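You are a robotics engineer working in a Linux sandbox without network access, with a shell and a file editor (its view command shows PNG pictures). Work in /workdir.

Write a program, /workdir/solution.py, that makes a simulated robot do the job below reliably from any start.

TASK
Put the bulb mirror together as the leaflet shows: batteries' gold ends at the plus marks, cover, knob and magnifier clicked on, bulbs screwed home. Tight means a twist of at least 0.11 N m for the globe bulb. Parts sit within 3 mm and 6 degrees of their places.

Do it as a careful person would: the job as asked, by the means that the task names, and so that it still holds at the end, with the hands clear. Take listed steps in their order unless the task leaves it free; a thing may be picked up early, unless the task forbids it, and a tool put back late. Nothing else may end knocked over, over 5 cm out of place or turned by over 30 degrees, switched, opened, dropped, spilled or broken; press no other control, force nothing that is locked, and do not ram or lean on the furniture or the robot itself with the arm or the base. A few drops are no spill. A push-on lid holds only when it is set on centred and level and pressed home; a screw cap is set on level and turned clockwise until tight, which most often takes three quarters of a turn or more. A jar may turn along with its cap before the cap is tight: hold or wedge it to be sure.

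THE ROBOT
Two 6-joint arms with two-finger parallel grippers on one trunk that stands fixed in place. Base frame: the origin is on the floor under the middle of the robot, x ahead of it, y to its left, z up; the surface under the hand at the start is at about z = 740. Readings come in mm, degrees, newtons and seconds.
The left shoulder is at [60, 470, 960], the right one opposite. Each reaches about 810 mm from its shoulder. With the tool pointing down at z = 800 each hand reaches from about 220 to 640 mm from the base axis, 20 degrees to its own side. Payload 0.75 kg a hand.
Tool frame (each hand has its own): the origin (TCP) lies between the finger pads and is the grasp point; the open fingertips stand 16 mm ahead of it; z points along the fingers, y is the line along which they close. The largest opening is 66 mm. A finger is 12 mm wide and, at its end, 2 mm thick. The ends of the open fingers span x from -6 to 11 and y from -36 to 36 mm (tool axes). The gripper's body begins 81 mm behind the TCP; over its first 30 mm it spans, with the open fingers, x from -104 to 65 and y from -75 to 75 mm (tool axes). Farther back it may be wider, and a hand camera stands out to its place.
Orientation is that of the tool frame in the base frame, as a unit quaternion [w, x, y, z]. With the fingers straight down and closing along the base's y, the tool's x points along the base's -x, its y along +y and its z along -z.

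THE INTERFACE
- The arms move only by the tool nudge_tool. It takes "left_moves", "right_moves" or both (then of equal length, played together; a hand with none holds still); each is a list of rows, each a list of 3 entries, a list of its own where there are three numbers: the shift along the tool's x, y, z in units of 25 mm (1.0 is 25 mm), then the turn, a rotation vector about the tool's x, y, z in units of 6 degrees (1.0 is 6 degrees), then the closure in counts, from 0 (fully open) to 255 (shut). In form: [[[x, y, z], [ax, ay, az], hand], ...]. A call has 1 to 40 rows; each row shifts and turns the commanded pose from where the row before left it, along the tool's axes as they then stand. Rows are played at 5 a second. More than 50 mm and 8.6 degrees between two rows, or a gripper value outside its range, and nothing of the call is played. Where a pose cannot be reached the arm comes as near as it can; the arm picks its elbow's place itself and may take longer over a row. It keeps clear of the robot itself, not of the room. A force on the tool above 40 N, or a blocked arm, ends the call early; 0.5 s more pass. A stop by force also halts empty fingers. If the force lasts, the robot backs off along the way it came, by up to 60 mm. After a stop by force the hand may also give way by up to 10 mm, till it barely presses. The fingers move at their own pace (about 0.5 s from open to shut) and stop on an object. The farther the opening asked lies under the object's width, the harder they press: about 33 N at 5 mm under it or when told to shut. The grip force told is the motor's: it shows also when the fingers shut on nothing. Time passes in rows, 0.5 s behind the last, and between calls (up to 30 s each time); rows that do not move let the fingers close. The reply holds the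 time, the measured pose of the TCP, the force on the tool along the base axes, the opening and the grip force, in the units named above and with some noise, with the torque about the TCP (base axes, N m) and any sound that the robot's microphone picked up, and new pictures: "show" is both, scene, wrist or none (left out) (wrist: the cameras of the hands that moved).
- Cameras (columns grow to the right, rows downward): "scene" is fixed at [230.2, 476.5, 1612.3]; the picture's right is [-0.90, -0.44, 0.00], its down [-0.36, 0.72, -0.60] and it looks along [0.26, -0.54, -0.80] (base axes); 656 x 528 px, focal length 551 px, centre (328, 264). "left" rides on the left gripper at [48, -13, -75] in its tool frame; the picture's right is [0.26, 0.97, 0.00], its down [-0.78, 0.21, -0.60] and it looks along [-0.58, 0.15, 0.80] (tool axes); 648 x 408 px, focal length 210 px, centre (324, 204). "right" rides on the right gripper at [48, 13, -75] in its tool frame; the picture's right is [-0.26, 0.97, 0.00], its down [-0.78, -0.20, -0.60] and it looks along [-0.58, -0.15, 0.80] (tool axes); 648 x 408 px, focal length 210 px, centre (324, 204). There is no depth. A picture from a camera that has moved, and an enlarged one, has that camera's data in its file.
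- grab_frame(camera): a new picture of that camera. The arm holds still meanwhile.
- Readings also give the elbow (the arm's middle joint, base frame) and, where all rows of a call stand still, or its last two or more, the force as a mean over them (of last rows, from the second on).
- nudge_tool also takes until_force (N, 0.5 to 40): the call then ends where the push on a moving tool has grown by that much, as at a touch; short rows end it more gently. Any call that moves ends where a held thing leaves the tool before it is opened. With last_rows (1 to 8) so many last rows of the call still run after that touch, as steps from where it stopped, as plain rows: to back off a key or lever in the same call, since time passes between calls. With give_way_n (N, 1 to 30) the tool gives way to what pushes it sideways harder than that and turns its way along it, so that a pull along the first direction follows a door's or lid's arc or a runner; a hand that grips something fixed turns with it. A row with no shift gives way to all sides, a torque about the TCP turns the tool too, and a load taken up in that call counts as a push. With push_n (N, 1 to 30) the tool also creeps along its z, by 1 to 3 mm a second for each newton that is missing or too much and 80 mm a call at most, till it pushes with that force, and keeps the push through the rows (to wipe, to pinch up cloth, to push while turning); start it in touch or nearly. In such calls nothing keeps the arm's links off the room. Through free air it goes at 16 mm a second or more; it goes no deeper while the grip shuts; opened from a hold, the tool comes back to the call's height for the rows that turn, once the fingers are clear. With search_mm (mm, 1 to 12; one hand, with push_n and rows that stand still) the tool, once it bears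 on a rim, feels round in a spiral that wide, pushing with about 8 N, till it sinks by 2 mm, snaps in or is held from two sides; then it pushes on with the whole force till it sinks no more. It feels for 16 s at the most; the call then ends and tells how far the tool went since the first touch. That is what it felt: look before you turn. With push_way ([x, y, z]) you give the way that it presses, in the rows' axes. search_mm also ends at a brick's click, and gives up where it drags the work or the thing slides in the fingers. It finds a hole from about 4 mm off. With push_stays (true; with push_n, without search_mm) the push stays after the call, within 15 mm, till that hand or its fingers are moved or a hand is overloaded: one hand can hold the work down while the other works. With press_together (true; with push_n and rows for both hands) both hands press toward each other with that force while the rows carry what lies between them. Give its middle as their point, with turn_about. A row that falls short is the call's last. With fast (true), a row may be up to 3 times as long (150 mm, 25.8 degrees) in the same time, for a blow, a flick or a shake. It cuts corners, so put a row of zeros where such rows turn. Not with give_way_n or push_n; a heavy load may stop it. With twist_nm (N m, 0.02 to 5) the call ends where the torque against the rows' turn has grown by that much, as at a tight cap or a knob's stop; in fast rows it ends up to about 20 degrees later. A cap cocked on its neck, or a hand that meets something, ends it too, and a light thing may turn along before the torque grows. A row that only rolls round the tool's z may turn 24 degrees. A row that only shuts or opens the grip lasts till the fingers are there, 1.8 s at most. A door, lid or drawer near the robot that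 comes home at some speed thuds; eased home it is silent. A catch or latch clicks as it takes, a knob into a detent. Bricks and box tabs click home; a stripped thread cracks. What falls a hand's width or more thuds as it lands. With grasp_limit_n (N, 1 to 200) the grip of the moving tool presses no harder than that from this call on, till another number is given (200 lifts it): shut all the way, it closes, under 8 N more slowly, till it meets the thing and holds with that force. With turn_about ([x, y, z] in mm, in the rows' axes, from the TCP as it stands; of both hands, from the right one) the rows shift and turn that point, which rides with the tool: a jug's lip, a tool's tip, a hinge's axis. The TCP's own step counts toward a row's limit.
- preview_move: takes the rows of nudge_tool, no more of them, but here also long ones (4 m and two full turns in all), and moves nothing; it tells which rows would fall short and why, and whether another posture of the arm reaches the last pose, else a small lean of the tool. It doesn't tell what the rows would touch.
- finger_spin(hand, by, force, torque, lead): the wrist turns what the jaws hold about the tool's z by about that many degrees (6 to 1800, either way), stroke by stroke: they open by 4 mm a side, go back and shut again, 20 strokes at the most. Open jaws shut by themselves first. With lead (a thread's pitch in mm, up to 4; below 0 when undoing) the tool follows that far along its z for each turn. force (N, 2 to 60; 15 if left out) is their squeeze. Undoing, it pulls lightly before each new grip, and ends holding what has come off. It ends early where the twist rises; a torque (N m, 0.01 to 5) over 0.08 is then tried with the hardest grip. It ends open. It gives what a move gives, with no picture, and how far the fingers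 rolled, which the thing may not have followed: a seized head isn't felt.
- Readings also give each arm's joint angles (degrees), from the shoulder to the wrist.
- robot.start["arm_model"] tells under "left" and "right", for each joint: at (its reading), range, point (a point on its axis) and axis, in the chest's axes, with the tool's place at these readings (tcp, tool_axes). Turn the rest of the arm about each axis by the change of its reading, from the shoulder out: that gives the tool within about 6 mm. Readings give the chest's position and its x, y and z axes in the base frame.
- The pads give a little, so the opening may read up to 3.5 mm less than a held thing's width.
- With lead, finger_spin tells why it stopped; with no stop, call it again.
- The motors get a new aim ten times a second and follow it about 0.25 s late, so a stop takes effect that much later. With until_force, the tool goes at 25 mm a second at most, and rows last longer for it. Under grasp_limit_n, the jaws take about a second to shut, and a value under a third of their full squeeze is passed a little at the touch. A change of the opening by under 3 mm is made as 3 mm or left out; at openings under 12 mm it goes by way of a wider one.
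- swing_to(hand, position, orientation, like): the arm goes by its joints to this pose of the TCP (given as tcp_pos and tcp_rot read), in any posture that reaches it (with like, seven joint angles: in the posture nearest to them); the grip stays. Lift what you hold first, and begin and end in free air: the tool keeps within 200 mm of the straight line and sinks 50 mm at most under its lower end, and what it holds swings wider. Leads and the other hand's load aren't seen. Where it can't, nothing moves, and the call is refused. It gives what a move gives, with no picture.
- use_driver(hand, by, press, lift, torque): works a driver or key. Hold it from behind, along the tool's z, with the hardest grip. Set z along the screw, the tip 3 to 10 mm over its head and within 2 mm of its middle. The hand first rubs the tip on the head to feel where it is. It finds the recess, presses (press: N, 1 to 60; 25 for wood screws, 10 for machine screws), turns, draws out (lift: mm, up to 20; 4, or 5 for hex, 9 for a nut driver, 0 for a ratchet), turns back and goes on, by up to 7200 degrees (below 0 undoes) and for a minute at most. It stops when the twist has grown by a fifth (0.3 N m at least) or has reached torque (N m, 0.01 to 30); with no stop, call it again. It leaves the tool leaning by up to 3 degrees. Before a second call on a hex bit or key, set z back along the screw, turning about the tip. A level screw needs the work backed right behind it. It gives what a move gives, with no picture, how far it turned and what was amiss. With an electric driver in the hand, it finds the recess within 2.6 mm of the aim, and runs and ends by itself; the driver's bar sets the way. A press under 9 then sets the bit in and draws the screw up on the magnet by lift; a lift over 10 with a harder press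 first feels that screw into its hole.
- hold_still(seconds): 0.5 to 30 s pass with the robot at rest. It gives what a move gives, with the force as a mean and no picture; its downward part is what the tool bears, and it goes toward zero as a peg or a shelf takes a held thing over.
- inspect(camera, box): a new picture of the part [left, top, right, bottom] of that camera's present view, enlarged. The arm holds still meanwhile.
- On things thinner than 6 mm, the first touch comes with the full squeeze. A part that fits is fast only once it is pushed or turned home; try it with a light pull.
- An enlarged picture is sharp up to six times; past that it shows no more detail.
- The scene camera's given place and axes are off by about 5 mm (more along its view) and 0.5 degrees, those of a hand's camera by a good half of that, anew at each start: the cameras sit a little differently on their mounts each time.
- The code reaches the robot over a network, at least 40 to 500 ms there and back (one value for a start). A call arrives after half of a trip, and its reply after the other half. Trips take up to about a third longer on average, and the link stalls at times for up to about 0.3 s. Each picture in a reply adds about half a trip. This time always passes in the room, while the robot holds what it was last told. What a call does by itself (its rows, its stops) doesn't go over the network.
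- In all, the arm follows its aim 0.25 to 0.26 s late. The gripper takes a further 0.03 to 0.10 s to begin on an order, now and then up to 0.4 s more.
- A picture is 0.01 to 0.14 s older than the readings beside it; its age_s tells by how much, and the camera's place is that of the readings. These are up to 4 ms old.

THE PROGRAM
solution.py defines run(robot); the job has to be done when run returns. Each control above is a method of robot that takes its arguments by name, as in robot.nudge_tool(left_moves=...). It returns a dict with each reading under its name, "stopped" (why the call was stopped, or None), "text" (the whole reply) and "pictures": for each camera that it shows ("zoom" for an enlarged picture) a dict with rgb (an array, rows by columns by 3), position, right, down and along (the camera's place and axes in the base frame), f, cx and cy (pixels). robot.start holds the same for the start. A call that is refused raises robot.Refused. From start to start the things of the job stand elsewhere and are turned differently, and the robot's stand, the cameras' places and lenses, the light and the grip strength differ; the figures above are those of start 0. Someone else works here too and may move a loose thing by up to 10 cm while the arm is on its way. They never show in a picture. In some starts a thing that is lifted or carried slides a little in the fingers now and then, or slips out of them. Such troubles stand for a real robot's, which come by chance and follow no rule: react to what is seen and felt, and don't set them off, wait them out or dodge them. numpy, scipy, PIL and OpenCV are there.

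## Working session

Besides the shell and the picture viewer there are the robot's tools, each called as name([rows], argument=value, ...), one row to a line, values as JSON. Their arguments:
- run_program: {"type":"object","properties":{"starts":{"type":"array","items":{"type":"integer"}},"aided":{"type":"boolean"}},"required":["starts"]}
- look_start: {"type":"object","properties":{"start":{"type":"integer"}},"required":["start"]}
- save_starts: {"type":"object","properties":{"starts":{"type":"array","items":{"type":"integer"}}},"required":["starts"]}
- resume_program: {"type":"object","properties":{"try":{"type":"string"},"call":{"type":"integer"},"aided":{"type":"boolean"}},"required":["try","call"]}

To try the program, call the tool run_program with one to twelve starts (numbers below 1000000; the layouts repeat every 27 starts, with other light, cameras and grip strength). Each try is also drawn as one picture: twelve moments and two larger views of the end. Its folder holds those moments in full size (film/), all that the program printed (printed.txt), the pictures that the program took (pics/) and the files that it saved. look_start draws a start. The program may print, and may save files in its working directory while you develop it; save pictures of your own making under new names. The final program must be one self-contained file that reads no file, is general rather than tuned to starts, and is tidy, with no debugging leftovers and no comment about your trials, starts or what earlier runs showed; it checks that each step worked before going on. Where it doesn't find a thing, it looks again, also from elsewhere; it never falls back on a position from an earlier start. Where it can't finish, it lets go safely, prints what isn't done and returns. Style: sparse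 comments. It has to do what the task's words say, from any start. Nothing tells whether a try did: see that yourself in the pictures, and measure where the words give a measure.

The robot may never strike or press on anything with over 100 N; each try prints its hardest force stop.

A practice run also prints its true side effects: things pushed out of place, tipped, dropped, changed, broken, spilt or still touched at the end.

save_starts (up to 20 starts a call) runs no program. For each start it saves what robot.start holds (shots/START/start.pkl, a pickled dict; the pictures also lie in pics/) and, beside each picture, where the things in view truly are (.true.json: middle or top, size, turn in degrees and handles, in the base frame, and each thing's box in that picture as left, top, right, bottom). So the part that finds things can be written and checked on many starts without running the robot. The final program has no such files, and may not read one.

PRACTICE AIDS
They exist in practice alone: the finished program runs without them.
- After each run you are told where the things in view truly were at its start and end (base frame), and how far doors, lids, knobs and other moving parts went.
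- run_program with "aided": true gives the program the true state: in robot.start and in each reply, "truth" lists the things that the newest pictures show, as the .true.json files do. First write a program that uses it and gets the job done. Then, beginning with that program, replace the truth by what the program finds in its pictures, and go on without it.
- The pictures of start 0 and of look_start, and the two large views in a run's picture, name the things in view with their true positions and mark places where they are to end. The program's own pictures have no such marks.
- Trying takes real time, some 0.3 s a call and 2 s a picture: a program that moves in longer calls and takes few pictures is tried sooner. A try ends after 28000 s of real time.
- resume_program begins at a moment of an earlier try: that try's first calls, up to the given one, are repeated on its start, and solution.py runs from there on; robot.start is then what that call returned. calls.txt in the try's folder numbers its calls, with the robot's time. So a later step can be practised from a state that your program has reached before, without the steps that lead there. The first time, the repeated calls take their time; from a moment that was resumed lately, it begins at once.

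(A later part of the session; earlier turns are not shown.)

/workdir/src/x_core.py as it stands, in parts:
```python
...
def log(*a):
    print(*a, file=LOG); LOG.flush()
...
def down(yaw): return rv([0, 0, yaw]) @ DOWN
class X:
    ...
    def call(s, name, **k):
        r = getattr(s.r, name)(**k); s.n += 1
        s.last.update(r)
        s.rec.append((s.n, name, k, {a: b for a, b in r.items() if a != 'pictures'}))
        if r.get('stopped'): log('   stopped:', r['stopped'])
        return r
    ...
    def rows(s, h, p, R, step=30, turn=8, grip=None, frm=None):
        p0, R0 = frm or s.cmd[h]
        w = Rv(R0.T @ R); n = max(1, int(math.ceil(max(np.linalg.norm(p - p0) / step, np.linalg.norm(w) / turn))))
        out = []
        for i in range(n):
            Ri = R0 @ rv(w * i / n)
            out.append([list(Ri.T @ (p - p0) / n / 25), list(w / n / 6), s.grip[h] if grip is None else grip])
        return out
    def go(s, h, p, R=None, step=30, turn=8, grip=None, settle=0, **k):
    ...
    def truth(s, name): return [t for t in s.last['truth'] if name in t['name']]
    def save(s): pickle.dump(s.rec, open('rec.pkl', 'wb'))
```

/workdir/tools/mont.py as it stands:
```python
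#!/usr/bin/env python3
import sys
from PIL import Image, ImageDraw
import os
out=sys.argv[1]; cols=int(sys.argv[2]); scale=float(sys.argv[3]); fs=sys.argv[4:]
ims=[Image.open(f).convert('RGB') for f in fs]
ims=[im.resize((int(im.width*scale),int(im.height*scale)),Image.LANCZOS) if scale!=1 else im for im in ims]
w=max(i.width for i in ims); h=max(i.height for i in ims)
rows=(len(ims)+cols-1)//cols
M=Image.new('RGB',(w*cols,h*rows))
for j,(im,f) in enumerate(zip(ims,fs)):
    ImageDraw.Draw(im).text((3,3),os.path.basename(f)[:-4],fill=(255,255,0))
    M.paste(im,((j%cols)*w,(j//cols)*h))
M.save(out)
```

run_program(starts=[0], aided=true)

```text
start 0: the program ran to its end; ended at 27 s after 19 calls; force stops 0; side effects: none; picture: runs/007_start0/film.png
truly, at the start (base frame, mm): bulb mirror middle [525.0, -100.0, 762.0], turned -90.0 degrees; battery middle [347.0, 133.0, 747.0], turned -170.0 degrees; battery middle [491.0, 73.0, 747.0], turned 1.0 degrees; battery cover middle [437.0, 219.0, 756.0], turned 106.0 degrees; dimmer knob middle [386.0, -294.0, 748.0], turned -58.0 degrees; round magnifier middle [506.0, -521.0, 755.0], turned 7.0 degrees; globe bulb middle [526.0, 309.0, 762.0], turned 63.0 degrees; globe bulb middle [595.0, 297.0, 760.0], turned 105.0 degrees; globe bulb middle [587.0, 152.0, 775.0], turned -85.0 degrees; globe bulb middle [543.0, -378.0, 760.0], turned -85.0 degrees; globe bulb middle [521.0, -449.0, 760.0], turned -173.0 degrees; globe bulb middle [580.0, -515.0, 775.0], turned -85.0 degrees; battery tray middle [536.0, 213.0, 749.0], turned -85.0 degrees
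truly, at the end (base frame, mm): bulb mirror middle [484.0, -112.0, 762.0], turned -103.0 degrees; battery middle [347.0, 133.0, 747.0], turned -170.0 degrees; battery middle [491.0, 73.0, 747.0], turned 1.0 degrees; battery cover middle [437.0, 219.0, 756.0], turned 106.0 degrees; dimmer knob middle [386.0, -294.0, 748.0], turned -58.0 degrees; round magnifier middle [506.0, -521.0, 755.0], turned 7.0 degrees; globe bulb middle [526.0, 309.0, 762.0], turned 63.0 degrees; globe bulb middle [595.0, 297.0, 760.0], turned 105.0 degrees; globe bulb middle [587.0, 152.0, 775.0], turned -85.0 degrees; globe bulb middle [543.0, -378.0, 760.0], turned -85.0 degrees; globe bulb middle [521.0, -449.0, 760.0], turned -173.0 degrees; globe bulb middle [580.0, -515.0, 775.0], turned -85.0 degrees; bulb tray middle [530.0, -454.0, 749.0], turned -85.0 degrees; battery tray middle [536.0, 213.0, 749.0], turned -85.0 degrees
```

```bash
cd /workdir; d=$(ls -d runs/* | tail -1); cut -c1-220 $d/log.txt | sed "s/'size[^]]*]//"; tools/mont.py /tmp/a.png 3 0.8 $(ls $d/pics/*.png | grep -v 000_ | grep -v _left | sed -n '1,3p;7p;10p;12p')
```

```text
1 right cmd [ 485. -218.  860.] got [ 482.8 -217.5  861.3] err [-2.2  0.5  1.3] rot [0.1 0.5 0. ] F [-5.1, -2.4, 0.5] w 66.1 g 0.0
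2 right cmd [ 485. -220.  782.] got [ 487.1 -215.6  788. ] err [2.1 4.4 6. ] rot [ 0.5 -0.2  0. ] F [0.4, -0.3, 1.6] w 66.1 g 0.2
3 right cmd [ 485. -220.  782.] got [ 488.6 -220.9  786. ] err [ 3.6 -0.9  4. ] rot [ 0.1 -0.2 -0.2] F [1.7, -2.4, 10.5] w 24.9 g 32.7
[{'name': 'bulb mirror', 'centre': [525.0, -99.0, 762.0], , 'yaw': -90.0, 'tilt': 0, 'foot_top_z': [740.0, 784.0]}]
4 right cmd [ 465. -220.  782.] got [ 475.4 -222.4  783.2] err [10.4 -2.4  1.2] rot [ 0.7 -1.  -0.8] F [13.7, 3.5, 2.3] w 24.9 g 32.8
[{'name': 'bulb mirror', 'centre': [519.0, -101.0, 762.0], , 'yaw': -92.0, 'tilt': 0, 'foot_top_z': [740.0, 784.0]}] [0.24, -0.1, -0.07]
6 right cmd [ 445. -220.  782.] got [ 455.5 -223.   783.2] err [10.5 -3.   1.2] rot [ 0.6 -0.9 -0.8] F [12.2, 1.7, 1.8] w 24.6 g 32.7
[{'name': 'bulb mirror', 'centre': [507.0, -105.0, 762.0], , 'yaw': -95.0, 'tilt': 0, 'foot_top_z': [740.0, 784.0]}] [0.28, -0.1, 0.03]
8 right cmd [ 425. -220.  782.] got [ 436.9 -223.5  783.3] err [11.9 -3.5  1.3] rot [ 0.6 -0.9 -0.8] F [12.1, 2.0, 1.0] w 24.1 g 33.1
[{'name': 'bulb mirror', 'centre': [497.0, -108.0, 762.0], , 'yaw': -99.0, 'tilt': 0, 'foot_top_z': [740.0, 784.0]}] [0.27, -0.02, 0.01]
10 right cmd [ 405. -220.  782.] got [ 417.5 -222.8  783.4] err [12.5 -2.8  1.4] rot [ 0.6 -1.3 -0.8] F [12.7, -0.2, 3.1] w 23.8 g 33.0
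[{'name': 'bulb mirror', 'centre': [486.0, -111.0, 762.0], , 'yaw': -102.0, 'tilt': 0, 'foot_top_z': [740.0, 784.0]}] [0.12, -0.03, 0.0]
12 right cmd [ 405. -220.  782.] got [ 409.1 -220.   783.3] err [4.1 0.  1.3] rot [ 0.3 -0.1 -0.6] F [4.2, 1.6, 3.5] w 21.5 g 32.8
[{'name': 'bulb mirror', 'centre': [483.0, -111.0, 762.0], , 'yaw': -103.0, 'tilt': 0, 'foot_top_z': [740.0, 784.0]}] [0.33, -0.21, -0.16]
   stopped: stopped in row 7 (right hand): the held thing left the tool; the commanded pose is now the measured one
14 right cmd [ 405. -220.  782.] got [ 401.  -214.2  783.8] err [-4.   5.8  1.8] rot [0.2 0.4 0.5] F [-1.2, -1.1, 0.3] w 0.0 g 25.6
[{'name': 'bulb mirror', 'centre': [484.0, -112.0, 762.0], , 'yaw': -103.0, 'tilt': 0, 'foot_top_z': [740.0, 784.0]}] [0.08, -0.11, 0.0]
16 right cmd [ 405. -220.  782.] got [ 401.2 -213.3  783.8] err [-3.8  6.7  1.8] rot [0.4 0.4 0.7] F [-1.4, 0.0, 0.4] w 0.0 g 25.6
[{'name': 'bulb mirror', 'centre': [484.0, -112.0, 762.0], , 'yaw': -103.0, 'tilt': 0, 'foot_top_z': [740.0, 784.0]}] [0.07, -0.11, 0.02]
18 right cmd [ 405. -220.  782.] got [ 401.3 -213.7  783.9] err [-3.7  6.3  1.9] rot [0.1 0.4 0.8] F [-1.1, -1.1, 0.1] w 66.1 g 0.2
19 right cmd [ 405. -220.  900.] got [ 398.8 -215.9  887.1] err [ -6.2   4.1 -12.9] rot [-0.7  1.8  0.8] F [-0.2, -0.7, -2.7] w 66.1 g 0.1
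```

View /tmp/a.png

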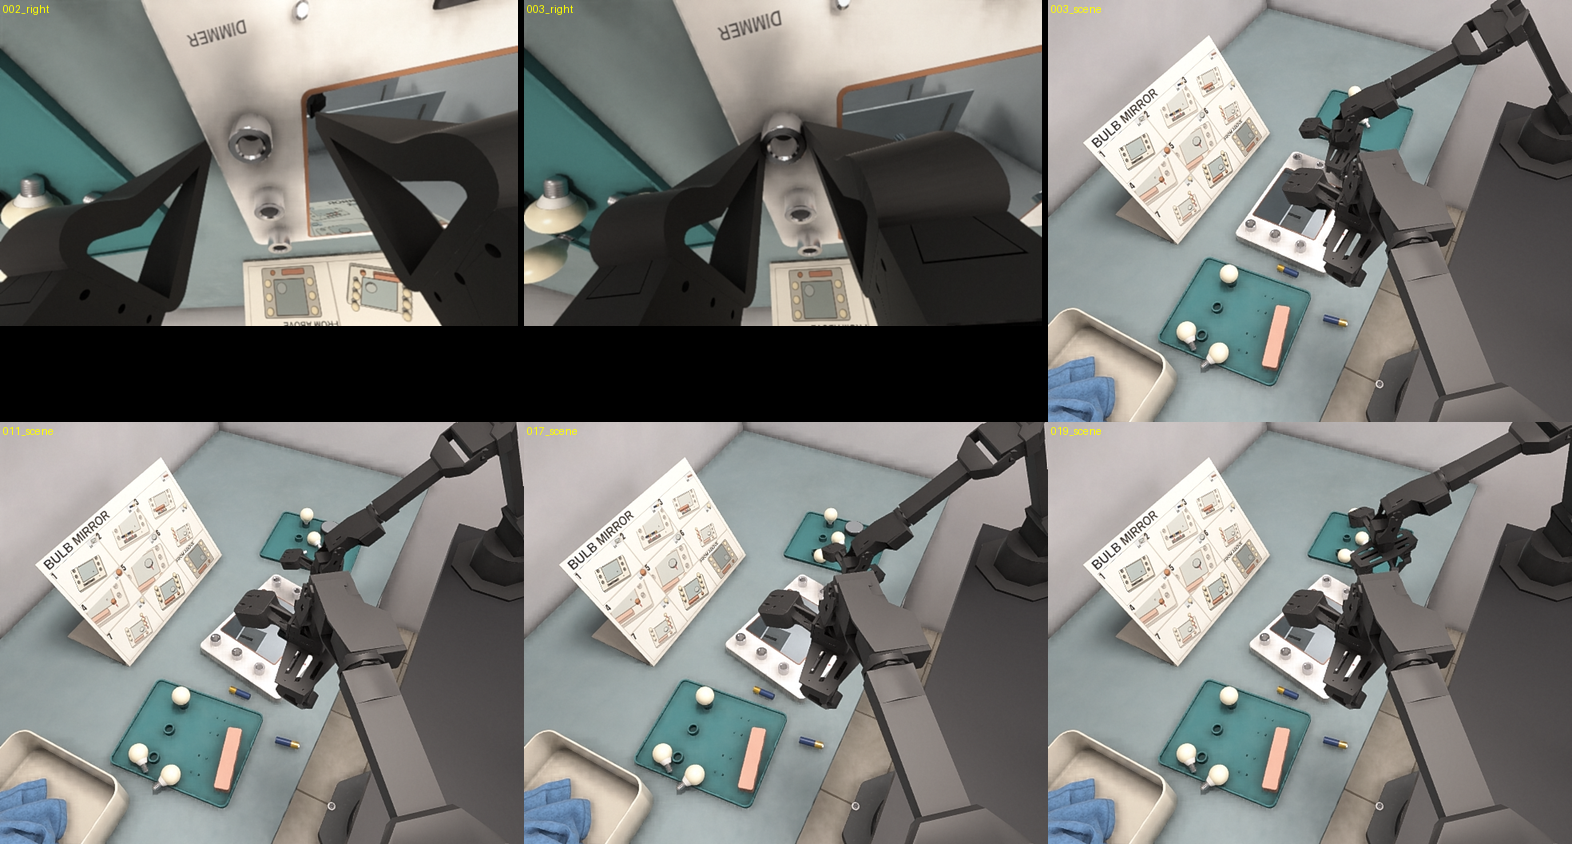

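```bash
cd /workdir; cat > src/exp.py <<'EOF'
def run(robot):
    x = X(robot)
    h = 'right'
    x.go(h, [485, -218, 860], down(90))
    x.go(h, [485, -220, 778], show='wrist')
    x.go(h, [485, -220, 778], grip=255, settle=5, show='both')
    def tr():
        x.call('grab_frame', camera='scene'); t = x.truth('bulb mirror')[0]; log('   ', t['centre'], t['yaw'], x.last['right_wrist_torque'])
    tr()
    for i in range(1, 5):
        x.go(h, [485 - 40 * i, -220, 778], step=5); tr()
    for i in range(1, 4):
        x.go(h, [325, -220, 778], down(90-12*i), turn=2); tr()
    x.go(h, [335, -220, 778], grip=0, settle=4)
    x.go(h, [335, -220, 900], show='both')
    x.save()
EOF
cat src/x_core.py src/exp.py > solution.py
```

```text
(no output)
```

run_program(starts=[0], aided=true)

```text
start 0: the program ran to its end; ended at 31 s after 20 calls; force stops 0; side effects: none; picture: runs/008_start0/film.png
truly, at the start (base frame, mm): bulb mirror middle [525.0, -100.0, 762.0], turned -90.0 degrees; battery middle [347.0, 133.0, 747.0], turned -170.0 degrees; battery middle [491.0, 73.0, 747.0], turned 1.0 degrees; battery cover middle [437.0, 219.0, 756.0], turned 106.0 degrees; dimmer knob middle [386.0, -294.0, 748.0], turned -58.0 degrees; round magnifier middle [506.0, -521.0, 755.0], turned 7.0 degrees; globe bulb middle [526.0, 309.0, 762.0], turned 63.0 degrees; globe bulb middle [595.0, 297.0, 760.0], turned 105.0 degrees; globe bulb middle [587.0, 152.0, 775.0], turned -85.0 degrees; globe bulb middle [543.0, -378.0, 760.0], turned -85.0 degrees; globe bulb middle [521.0, -449.0, 760.0], turned -173.0 degrees; globe bulb middle [580.0, -515.0, 775.0], turned -85.0 degrees; battery tray middle [536.0, 213.0, 749.0], turned -85.0 degrees
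truly, at the end (base frame, mm): bulb mirror middle [424.0, -132.0, 762.0], turned -119.0 degrees; battery middle [347.0, 133.0, 747.0], turned -170.0 degrees; battery middle [491.0, 73.0, 747.0], turned 1.0 degrees; battery cover middle [437.0, 219.0, 756.0], turned 106.0 degrees; dimmer knob middle [383.0, -297.0, 748.0], turned -55.0 degrees; round magnifier middle [506.0, -521.0, 755.0], turned 7.0 degrees; globe bulb middle [526.0, 309.0, 762.0], turned 63.0 degrees; globe bulb middle [595.0, 297.0, 760.0], turned 105.0 degrees; globe bulb middle [587.0, 152.0, 775.0], turned -85.0 degrees; globe bulb middle [543.0, -378.0, 760.0], turned -85.0 degrees; globe bulb middle [521.0, -449.0, 760.0], turned -173.0 degrees; globe bulb middle [580.0, -515.0, 775.0], turned -85.0 degrees; bulb tray middle [530.0, -454.0, 749.0], turned -85.0 degrees; battery tray middle [536.0, 213.0, 749.0], turned -85.0 degrees
```

```bash
cd /workdir; d=$(ls -d runs/* | tail -1); cut -c1-220 $d/log.txt | sed "s/'size[^]]*]//"; tools/mont.py /tmp/a.png 3 0.7 $(ls $d/pics/*.png | grep -v 000_ | grep -v _left | sed -n '1,2p;8p;11,13p')
```

```text
1 right cmd [ 485. -218.  860.] got [ 481.6 -218.7  861.3] err [-3.4 -0.7  1.3] rot [ 0.3  0.2 -0.2] F [-5.1, -2.4, 0.5] w 66.1 g 0.0
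2 right cmd [ 485. -220.  778.] got [ 486.6 -216.2  784.6] err [1.6 3.8 6.6] rot [ 0.6 -0.5 -0.2] F [0.3, -1.5, 4.3] w 66.1 g 0.2
3 right cmd [ 485. -220.  778.] got [ 485.  -216.2  783.3] err [0.  3.8 5.3] rot [ 0.6 -0.2 -0.3] F [-2.4, -1.1, 7.2] w 24.1 g 32.7
    [525.0, -100.0, 762.0] -90.0 [-0.11, 0.34, -0.04]
5 right cmd [ 445. -220.  778.] got [ 460.2 -223.7  783.5] err [15.2 -3.7  5.5] rot [ 0.9 -1.5 -1.9] F [15.5, 2.6, 4.2] w 24.9 g 32.8
    [510.0, -109.0, 762.0] -95.0 [0.03, 0.23, -0.26]
7 right cmd [ 405. -220.  778.] got [ 421.4 -225.2  783.5] err [16.4 -5.2  5.5] rot [ 0.6 -1.6 -1.6] F [13.6, -0.9, 5.5] w 25.5 g 33.0
    [484.0, -117.0, 762.0] -102.0 [-0.02, 0.35, -0.06]
9 right cmd [ 365. -220.  778.] got [ 382.1 -223.6  783.6] err [17.1 -3.6  5.6] rot [ 0.8 -1.9 -1. ] F [14.2, -0.7, 5.4] w 25.8 g 33.2
    [458.0, -123.0, 762.0] -109.0 [0.06, 0.4, 0.04]
11 right cmd [ 325. -220.  778.] got [ 336.2 -218.9  782.3] err [11.2  1.1  4.3] rot [ 0.6 -1.3  0. ] F [9.2, 0.3, 5.5] w 24.6 g 33.3
    [427.0, -132.0, 762.0] -118.0 [0.05, 0.07, 0.11]
13 right cmd [ 325. -220.  778.] got [ 332.7 -217.2  782. ] err [7.7 2.8 4. ] rot [ 0.7 -0.9  1.7] F [8.9, 3.6, 3.4] w 25.2 g 33.0
    [425.0, -132.0, 762.0] -119.0 [-0.14, 0.35, 0.33]
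15 right cmd [ 325. -220.  778.] got [ 332.6 -219.9  782.1] err [7.6 0.1 4.1] rot [ 0.4 -1.   1.2] F [6.9, -1.6, 6.1] w 24.9 g 32.9
    [424.0, -132.0, 762.0] -119.0 [0.04, 0.33, 0.21]
17 right cmd [ 325. -220.  778.] got [ 331.4 -221.5  782. ] err [ 6.4 -1.5  4. ] rot [ 0.  -0.8  1.9] F [1.9, -5.4, 10.4] w 24.1 g 33.5
    [424.0, -132.0, 762.0] -119.0 [0.11, 0.42, 0.43]
19 right cmd [ 335. -220.  778.] got [ 335.8 -219.5  782.6] err [0.8 0.5 4.6] rot [ 0.5 -0.3  0.3] F [-2.1, -3.1, 1.6] w 65.8 g 0.3
20 right cmd [ 335. -220.  900.] got [ 332.2 -222.3  890.2] err [-2.8 -2.3 -9.8] rot [-0.6  1.   0. ] F [0.2, -0.2, -2.3] w 65.8 g 0.0
```

View /tmp/a.png

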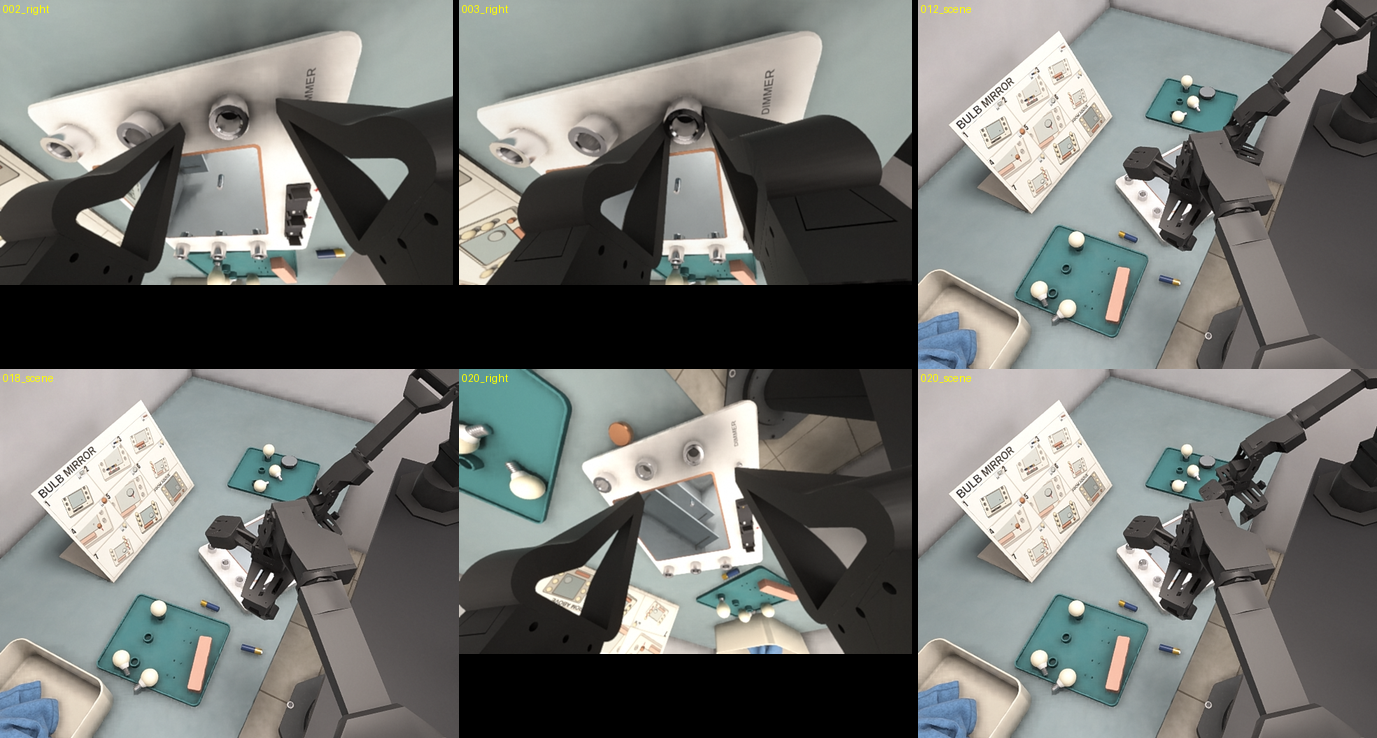

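```bash
cd /workdir
cat > /tmp/g.py <<'EOF'
import pickle,numpy as np,cv2,json
acc={'left':0,'right':0}
tops=[]
for i in range(27):
    d=pickle.load(open(f'shots/{i}/start.pkl','rb'))
    for h in acc:
        g=d['pictures'][h]['rgb'].max(2)
        acc[h]=acc[h]+(g<60)
    c=d['pictures']['scene']
    X,Y=np.meshgrid(np.arange(850,200,-3.),np.arange(600,-750,-3.),indexing='ij')
    P=np.stack([X,Y,X*0+740],-1)-c['position']
    z=P@c['along']; u=c['cx']+c['f']*(P@c['right'])/z-.5; v=c['cy']+c['f']*(P@c['down'])/z-.5
    t=cv2.remap(c['rgb'],u.astype('f4'),v.astype('f4'),1)
    t[int((850-300)/3),::4]=(255,0,0); t[int((850-350)/3),::4]=(255,255,0)
    for s in (470,-470):
        cv2.circle(t,(int((600-s)/3),int((850-60)/3)),195,(0,0,255),1)
    cv2.putText(t,str(i),(3,14),0,.5,(255,255,0))
    tops.append(t)
cv2.imwrite('/tmp/a.png',np.hstack([acc['left'],acc['right']])*255/27)
tops.append(tops[0]*0)
cv2.imwrite('/tmp/b.png',np.vstack([np.hstack(tops[i:i+4]) for i in range(0,28,4)])[:,:,::-1])
EOF
python3 /tmp/g.py
```

```text
[ WARN:0@0.525] global loadsave.cpp:1063 imwrite_ Unsupported depth image for selected encoder is fallbacked to CV_8U.
```

View /tmp/a.png

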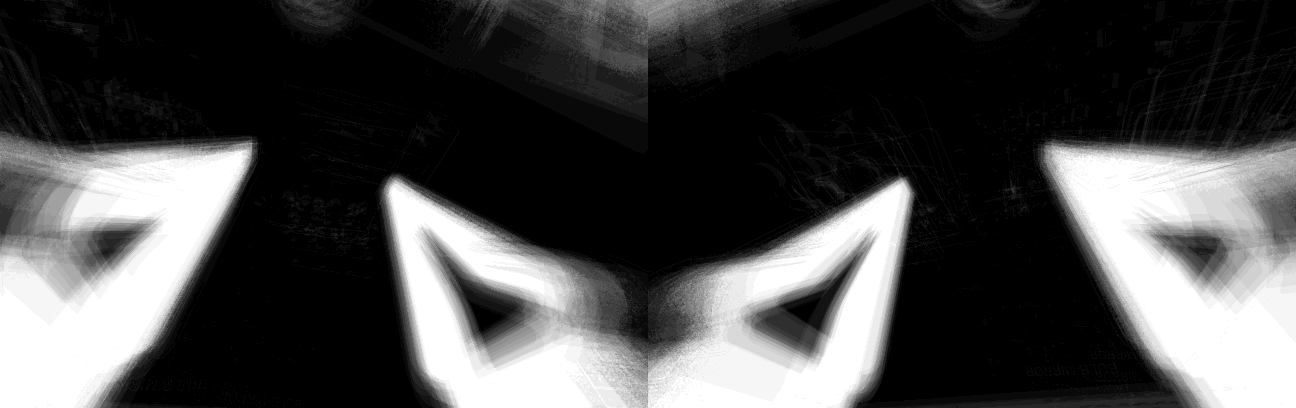

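View /tmp/b.png

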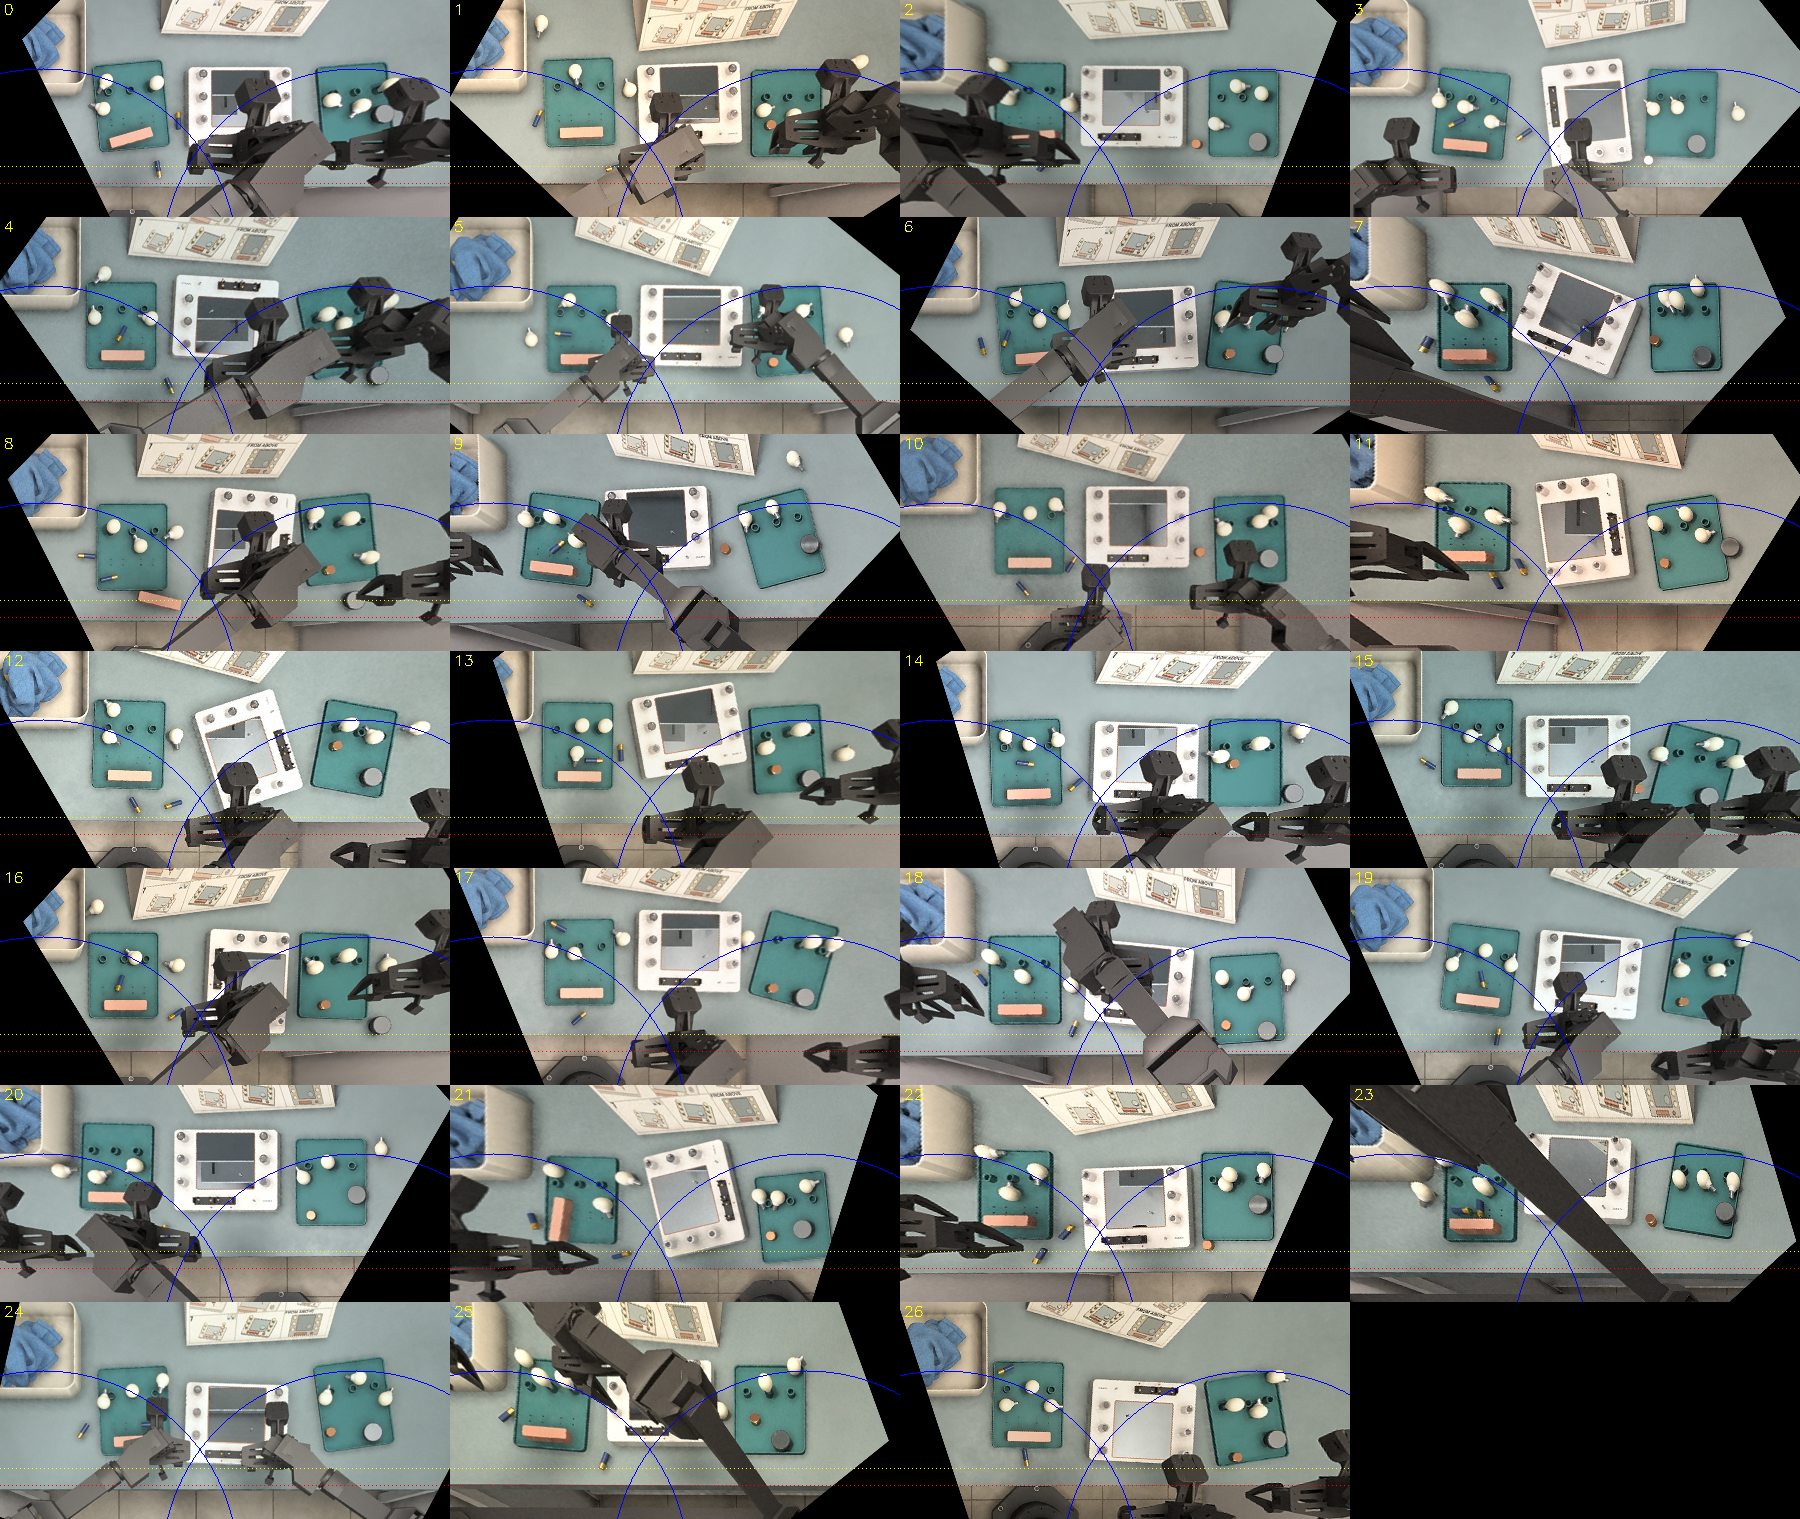

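```bash
cd /workdir; cat > tools/vis0.py <<'EOF'
import json, numpy as np, cv2
from scipy.spatial.transform import Rotation
from PIL import Image
np.set_printoptions(precision=2, suppress=True, linewidth=200)
def rv(v): return Rotation.from_rotvec(np.radians(np.asarray(v, float))).as_matrix()
def Rv(R): return np.degrees(Rotation.from_matrix(R).as_rotvec())
class V:
    def __init__(s, f):
        c = json.load(open(f[:-4] + '.json')); s.rgb = np.array(Image.open(f).convert('RGB')); s.name=f
        s.p = np.array(c['position']); U, _, W = np.linalg.svd(np.array([c['right'], c['down'], c['along']]).T); s.R = U @ W
        s.f, s.c = c['f'], np.array([c['cx'], c['cy']]) - .5
    def proj(s, P):
        Q = (P - s.p) @ s.R; return s.c + s.f * Q[..., :2] / Q[..., 2:]
    def ray(s, uv):
        uv = np.asarray(uv, float); return np.concatenate([(uv - s.c) / s.f, np.ones(uv.shape[:-1] + (1,))], -1) @ s.R.T
    def back(s, uv, z):
        d = s.ray(uv); return s.p + d * (z - s.p[2]) / d[..., 2:]
    def rect(s, R, t, x0, x1, y0, y1, z, k):
        X, Y = np.meshgrid(np.arange(x0, x1, 1 / k), np.arange(y1, y0, -1 / k))
        uv = s.proj(np.stack([X, Y, X * 0 + z], -1) @ R.T + t).astype('f4')
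        return cv2.remap(s.rgb, uv[..., 0], uv[..., 1], cv2.INTER_CUBIC)
EOF
cat > src/exp.py <<'EOF'
def run(robot):
    x = X(robot)
    def both(pl, pr, Rl, Rr, **k):
        a = x.rows('left', np.array(pl, float), Rl); b = x.rows('right', np.array(pr, float), Rr)
        x.go('left', pl, Rl); x.go('right', pr, Rr)
    both([250, 560, 1000], [250, -600, 1000], down(10), down(-10))
    r = x.call('grab_frame', camera='scene'); c = r['pictures']['scene']
    def zoom(P, half):
        d = np.array(P, float) - c['position']; z = d @ c['along']
        u = c['cx'] + c['f'] * (d @ c['right']) / z; v = c['cy'] + c['f'] * (d @ c['down']) / z
        s = half * c['f'] / z
        x.call('inspect', camera='scene', box=[u - s * 1.24, v - s, u + s * 1.24, v + s])
    m = x.truth('bulb mirror')[0]; R = rv([0, 0, m['yaw']]); C = np.array(m['centre'])
    zoom(C, 170)
    for l in [(-30, -80), (80, -60), (-90, 60), (90, 60)]: zoom(C + R @ [l[0], l[1], 4], 80)
    for t in x.last['truth']:
        if 'mirror' not in t['name'] and 'tray' not in t['name']: zoom(t['centre'], 75)
    x.save()
EOF
cat src/x_core.py src/exp.py > solution.py
```

```text
(no output)
```

run_program(starts=[10,22], aided=true)

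```text
start 10: the program ran to its end; ended at 19 s after 19 calls; force stops 0; side effects: none; picture: runs/009_start10/film.png
truly, at the start (base frame, mm): bulb mirror middle [575.0, -100.0, 762.0], turned -90.0 degrees; battery middle [466.0, 91.0, 747.0], turned -32.0 degrees; battery middle [394.0, 234.0, 747.0], turned -139.0 degrees; battery cover middle [470.0, 215.0, 756.0], turned -90.0 degrees; dimmer knob middle [503.0, -288.0, 748.0], turned 38.0 degrees; round magnifier middle [483.0, -483.0, 755.0], turned -89.0 degrees; globe bulb middle [617.0, 306.0, 761.0], turned -164.0 degrees; globe bulb middle [610.0, 215.0, 775.0], turned -90.0 degrees; globe bulb middle [635.0, 131.0, 761.0], turned -61.0 degrees; globe bulb middle [578.0, -347.0, 762.0], turned -21.0 degrees; globe bulb middle [587.0, -441.0, 775.0], turned -89.0 degrees; globe bulb middle [609.0, -482.0, 760.0], turned 79.0 degrees; battery tray middle [565.0, 215.0, 749.0], turned -90.0 degrees; bulb tray middle [542.0, -442.0, 749.0], turned -89.0 degrees
truly, at the end (base frame, mm): bulb mirror middle [575.0, -100.0, 762.0], turned -90.0 degrees; battery middle [466.0, 91.0, 747.0], turned -32.0 degrees; battery middle [394.0, 234.0, 747.0], turned -139.0 degrees; battery cover middle [470.0, 215.0, 756.0], turned -90.0 degrees; dimmer knob middle [503.0, -288.0, 748.0], turned 38.0 degrees; round magnifier middle [483.0, -483.0, 755.0], turned -89.0 degrees; globe bulb middle [617.0, 306.0, 761.0], turned -164.0 degrees; globe bulb middle [610.0, 215.0, 775.0], turned -90.0 degrees; globe bulb middle [635.0, 131.0, 761.0], turned -61.0 degrees; globe bulb middle [578.0, -347.0, 762.0], turned -21.0 degrees; globe bulb middle [587.0, -441.0, 775.0], turned -89.0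 degrees; globe bulb middle [609.0, -482.0, 760.0], turned 79.0 degrees; bulb tray middle [542.0, -442.0, 749.0], turned -89.0 degrees

start 22: the program ran to its end; ended at 12 s after 19 calls; force stops 0; side effects: none; picture: runs/009_start22/film.png
truly, at the start (base frame, mm): bulb mirror middle [477.0, -133.0, 762.0], turned -88.0 degrees; battery middle [413.0, 85.0, 747.0], turned -43.0 degrees; battery middle [343.0, 165.0, 747.0], turned 146.0 degrees; battery cover middle [443.0, 239.0, 756.0], turned 89.0 degrees; dimmer knob middle [371.0, -330.0, 748.0], turned 170.0 degrees; round magnifier middle [485.0, -483.0, 755.0], turned 8.0 degrees; globe bulb middle [639.0, 282.0, 760.0], turned -51.0 degrees; globe bulb middle [530.0, 231.0, 760.0], turned -17.0 degrees; globe bulb middle [574.0, 148.0, 762.0], turned 117.0 degrees; globe bulb middle [553.0, -386.0, 760.0], turned -65.0 degrees; globe bulb middle [560.0, -415.0, 775.0], turned -90.0 degrees; globe bulb middle [572.0, -499.0, 764.0], turned 65.0 degrees; battery tray middle [524.0, 236.0, 749.0], turned -91.0 degrees
truly, at the end (base frame, mm): bulb mirror middle [477.0, -133.0, 762.0], turned -88.0 degrees; battery middle [413.0, 85.0, 747.0], turned -43.0 degrees; battery middle [343.0, 165.0, 747.0], turned 146.0 degrees; battery cover middle [443.0, 239.0, 756.0], turned 89.0 degrees; dimmer knob middle [371.0, -330.0, 748.0], turned 170.0 degrees; round magnifier middle [485.0, -483.0, 755.0], turned 8.0 degrees; globe bulb middle [639.0, 282.0, 760.0], turned -51.0 degrees; globe bulb middle [530.0, 231.0, 760.0], turned -17.0 degrees; globe bulb middle [574.0, 148.0, 762.0], turned 117.0 degrees; globe bulb middle [553.0, -386.0, 760.0], turned -65.0 degrees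; globe bulb middle [560.0, -415.0, 775.0], turned -90.0 degrees; globe bulb middle [572.0, -499.0, 764.0], turned 65.0 degrees; bulb tray middle [515.0, -415.0, 749.0], turned -90.0 degrees
```

```bash
cd /workdir; grep -v stopped runs/009_start10/log.txt | cut -c1-200; grep stopped runs/009_start*/log.txt | cut -c1-300; tools/mont.py /tmp/a.png 4 0.75 runs/009_start10/pics/003_scene.png $(ls runs/009_start10/pics/*zoom.png | sed -n '1,3p;6p;8,12p') $(ls runs/009_start22/pics/*zoom.png | sed -n '10p;14p')
```

```text
1 left cmd [ 250.  560. 1000.] got [ 248.4  556.5 1000. ] err [-1.6 -3.5  0. ] rot [-0.7 -0.2 -0.4] F [-1.1, -1.0, 1.0] w 66.0 g 0.0
2 right cmd [ 250. -600. 1000.] got [ 248.1 -596.3  997.1] err [-1.9  3.7 -2.9] rot [ 1.  -0.2  0.1] F [-2.8, 2.1, -1.4] w 66.0 g 0.1Traceback (most recent call last):
  File "/workdir/tools/mont.py", line 6, in <module>
    ims=[Image.open(f).convert('RGB') for f in fs]
         ~~~~~~~~~~^^^
    fp = builtins.open(filename, "rb")
FileNotFoundError: [Errno 2] No such file or directory: 'runs/009_start10/pics/003_scene.png'
```

View /tmp/a.png

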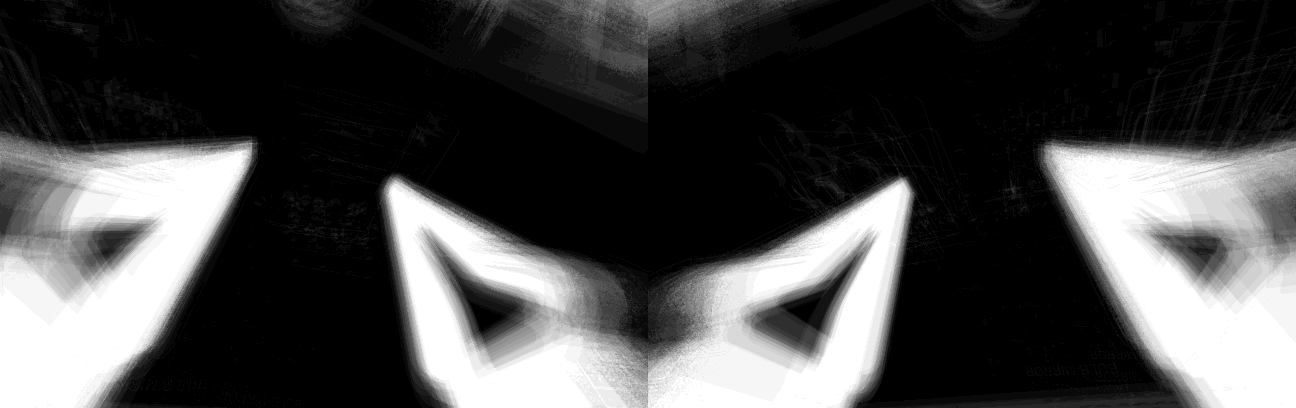

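```bash
cd /workdir; ls runs/009_start10/pics/*.png | xargs -n1 basename | tr '\n' ' '; cat runs/009_start10/calls.txt | head -5; rm /tmp/a.png; tools/mont.py /tmp/a.png 4 0.75 $(ls runs/009_start10/pics/*scene.png | tail -1) $(ls runs/009_start10/pics/*zoom.png | sed -n '1,3p;6p;8,12p') $(ls runs/009_start22/pics/*zoom.png | sed -n '10p;14p')
```

```text
000_left.png 000_right.png 000_scene.png 004_scene.png 005_zoom.png 006_zoom.png 007_zoom.png 008_zoom.png 009_zoom.png 010_zoom.png 011_zoom.png 012_zoom.png 014_zoom.png 015_zoom.png 016_zoom.png 017_zoom.png 018_zoom.png 019_zoom.png 020_zoom.png 021_zoom.png 1 3.8 s nudge_tool
2 7.8 s nudge_tool
3 8.4 s grab_frame
4 9.1 s inspect
5 9.8 s inspect
```

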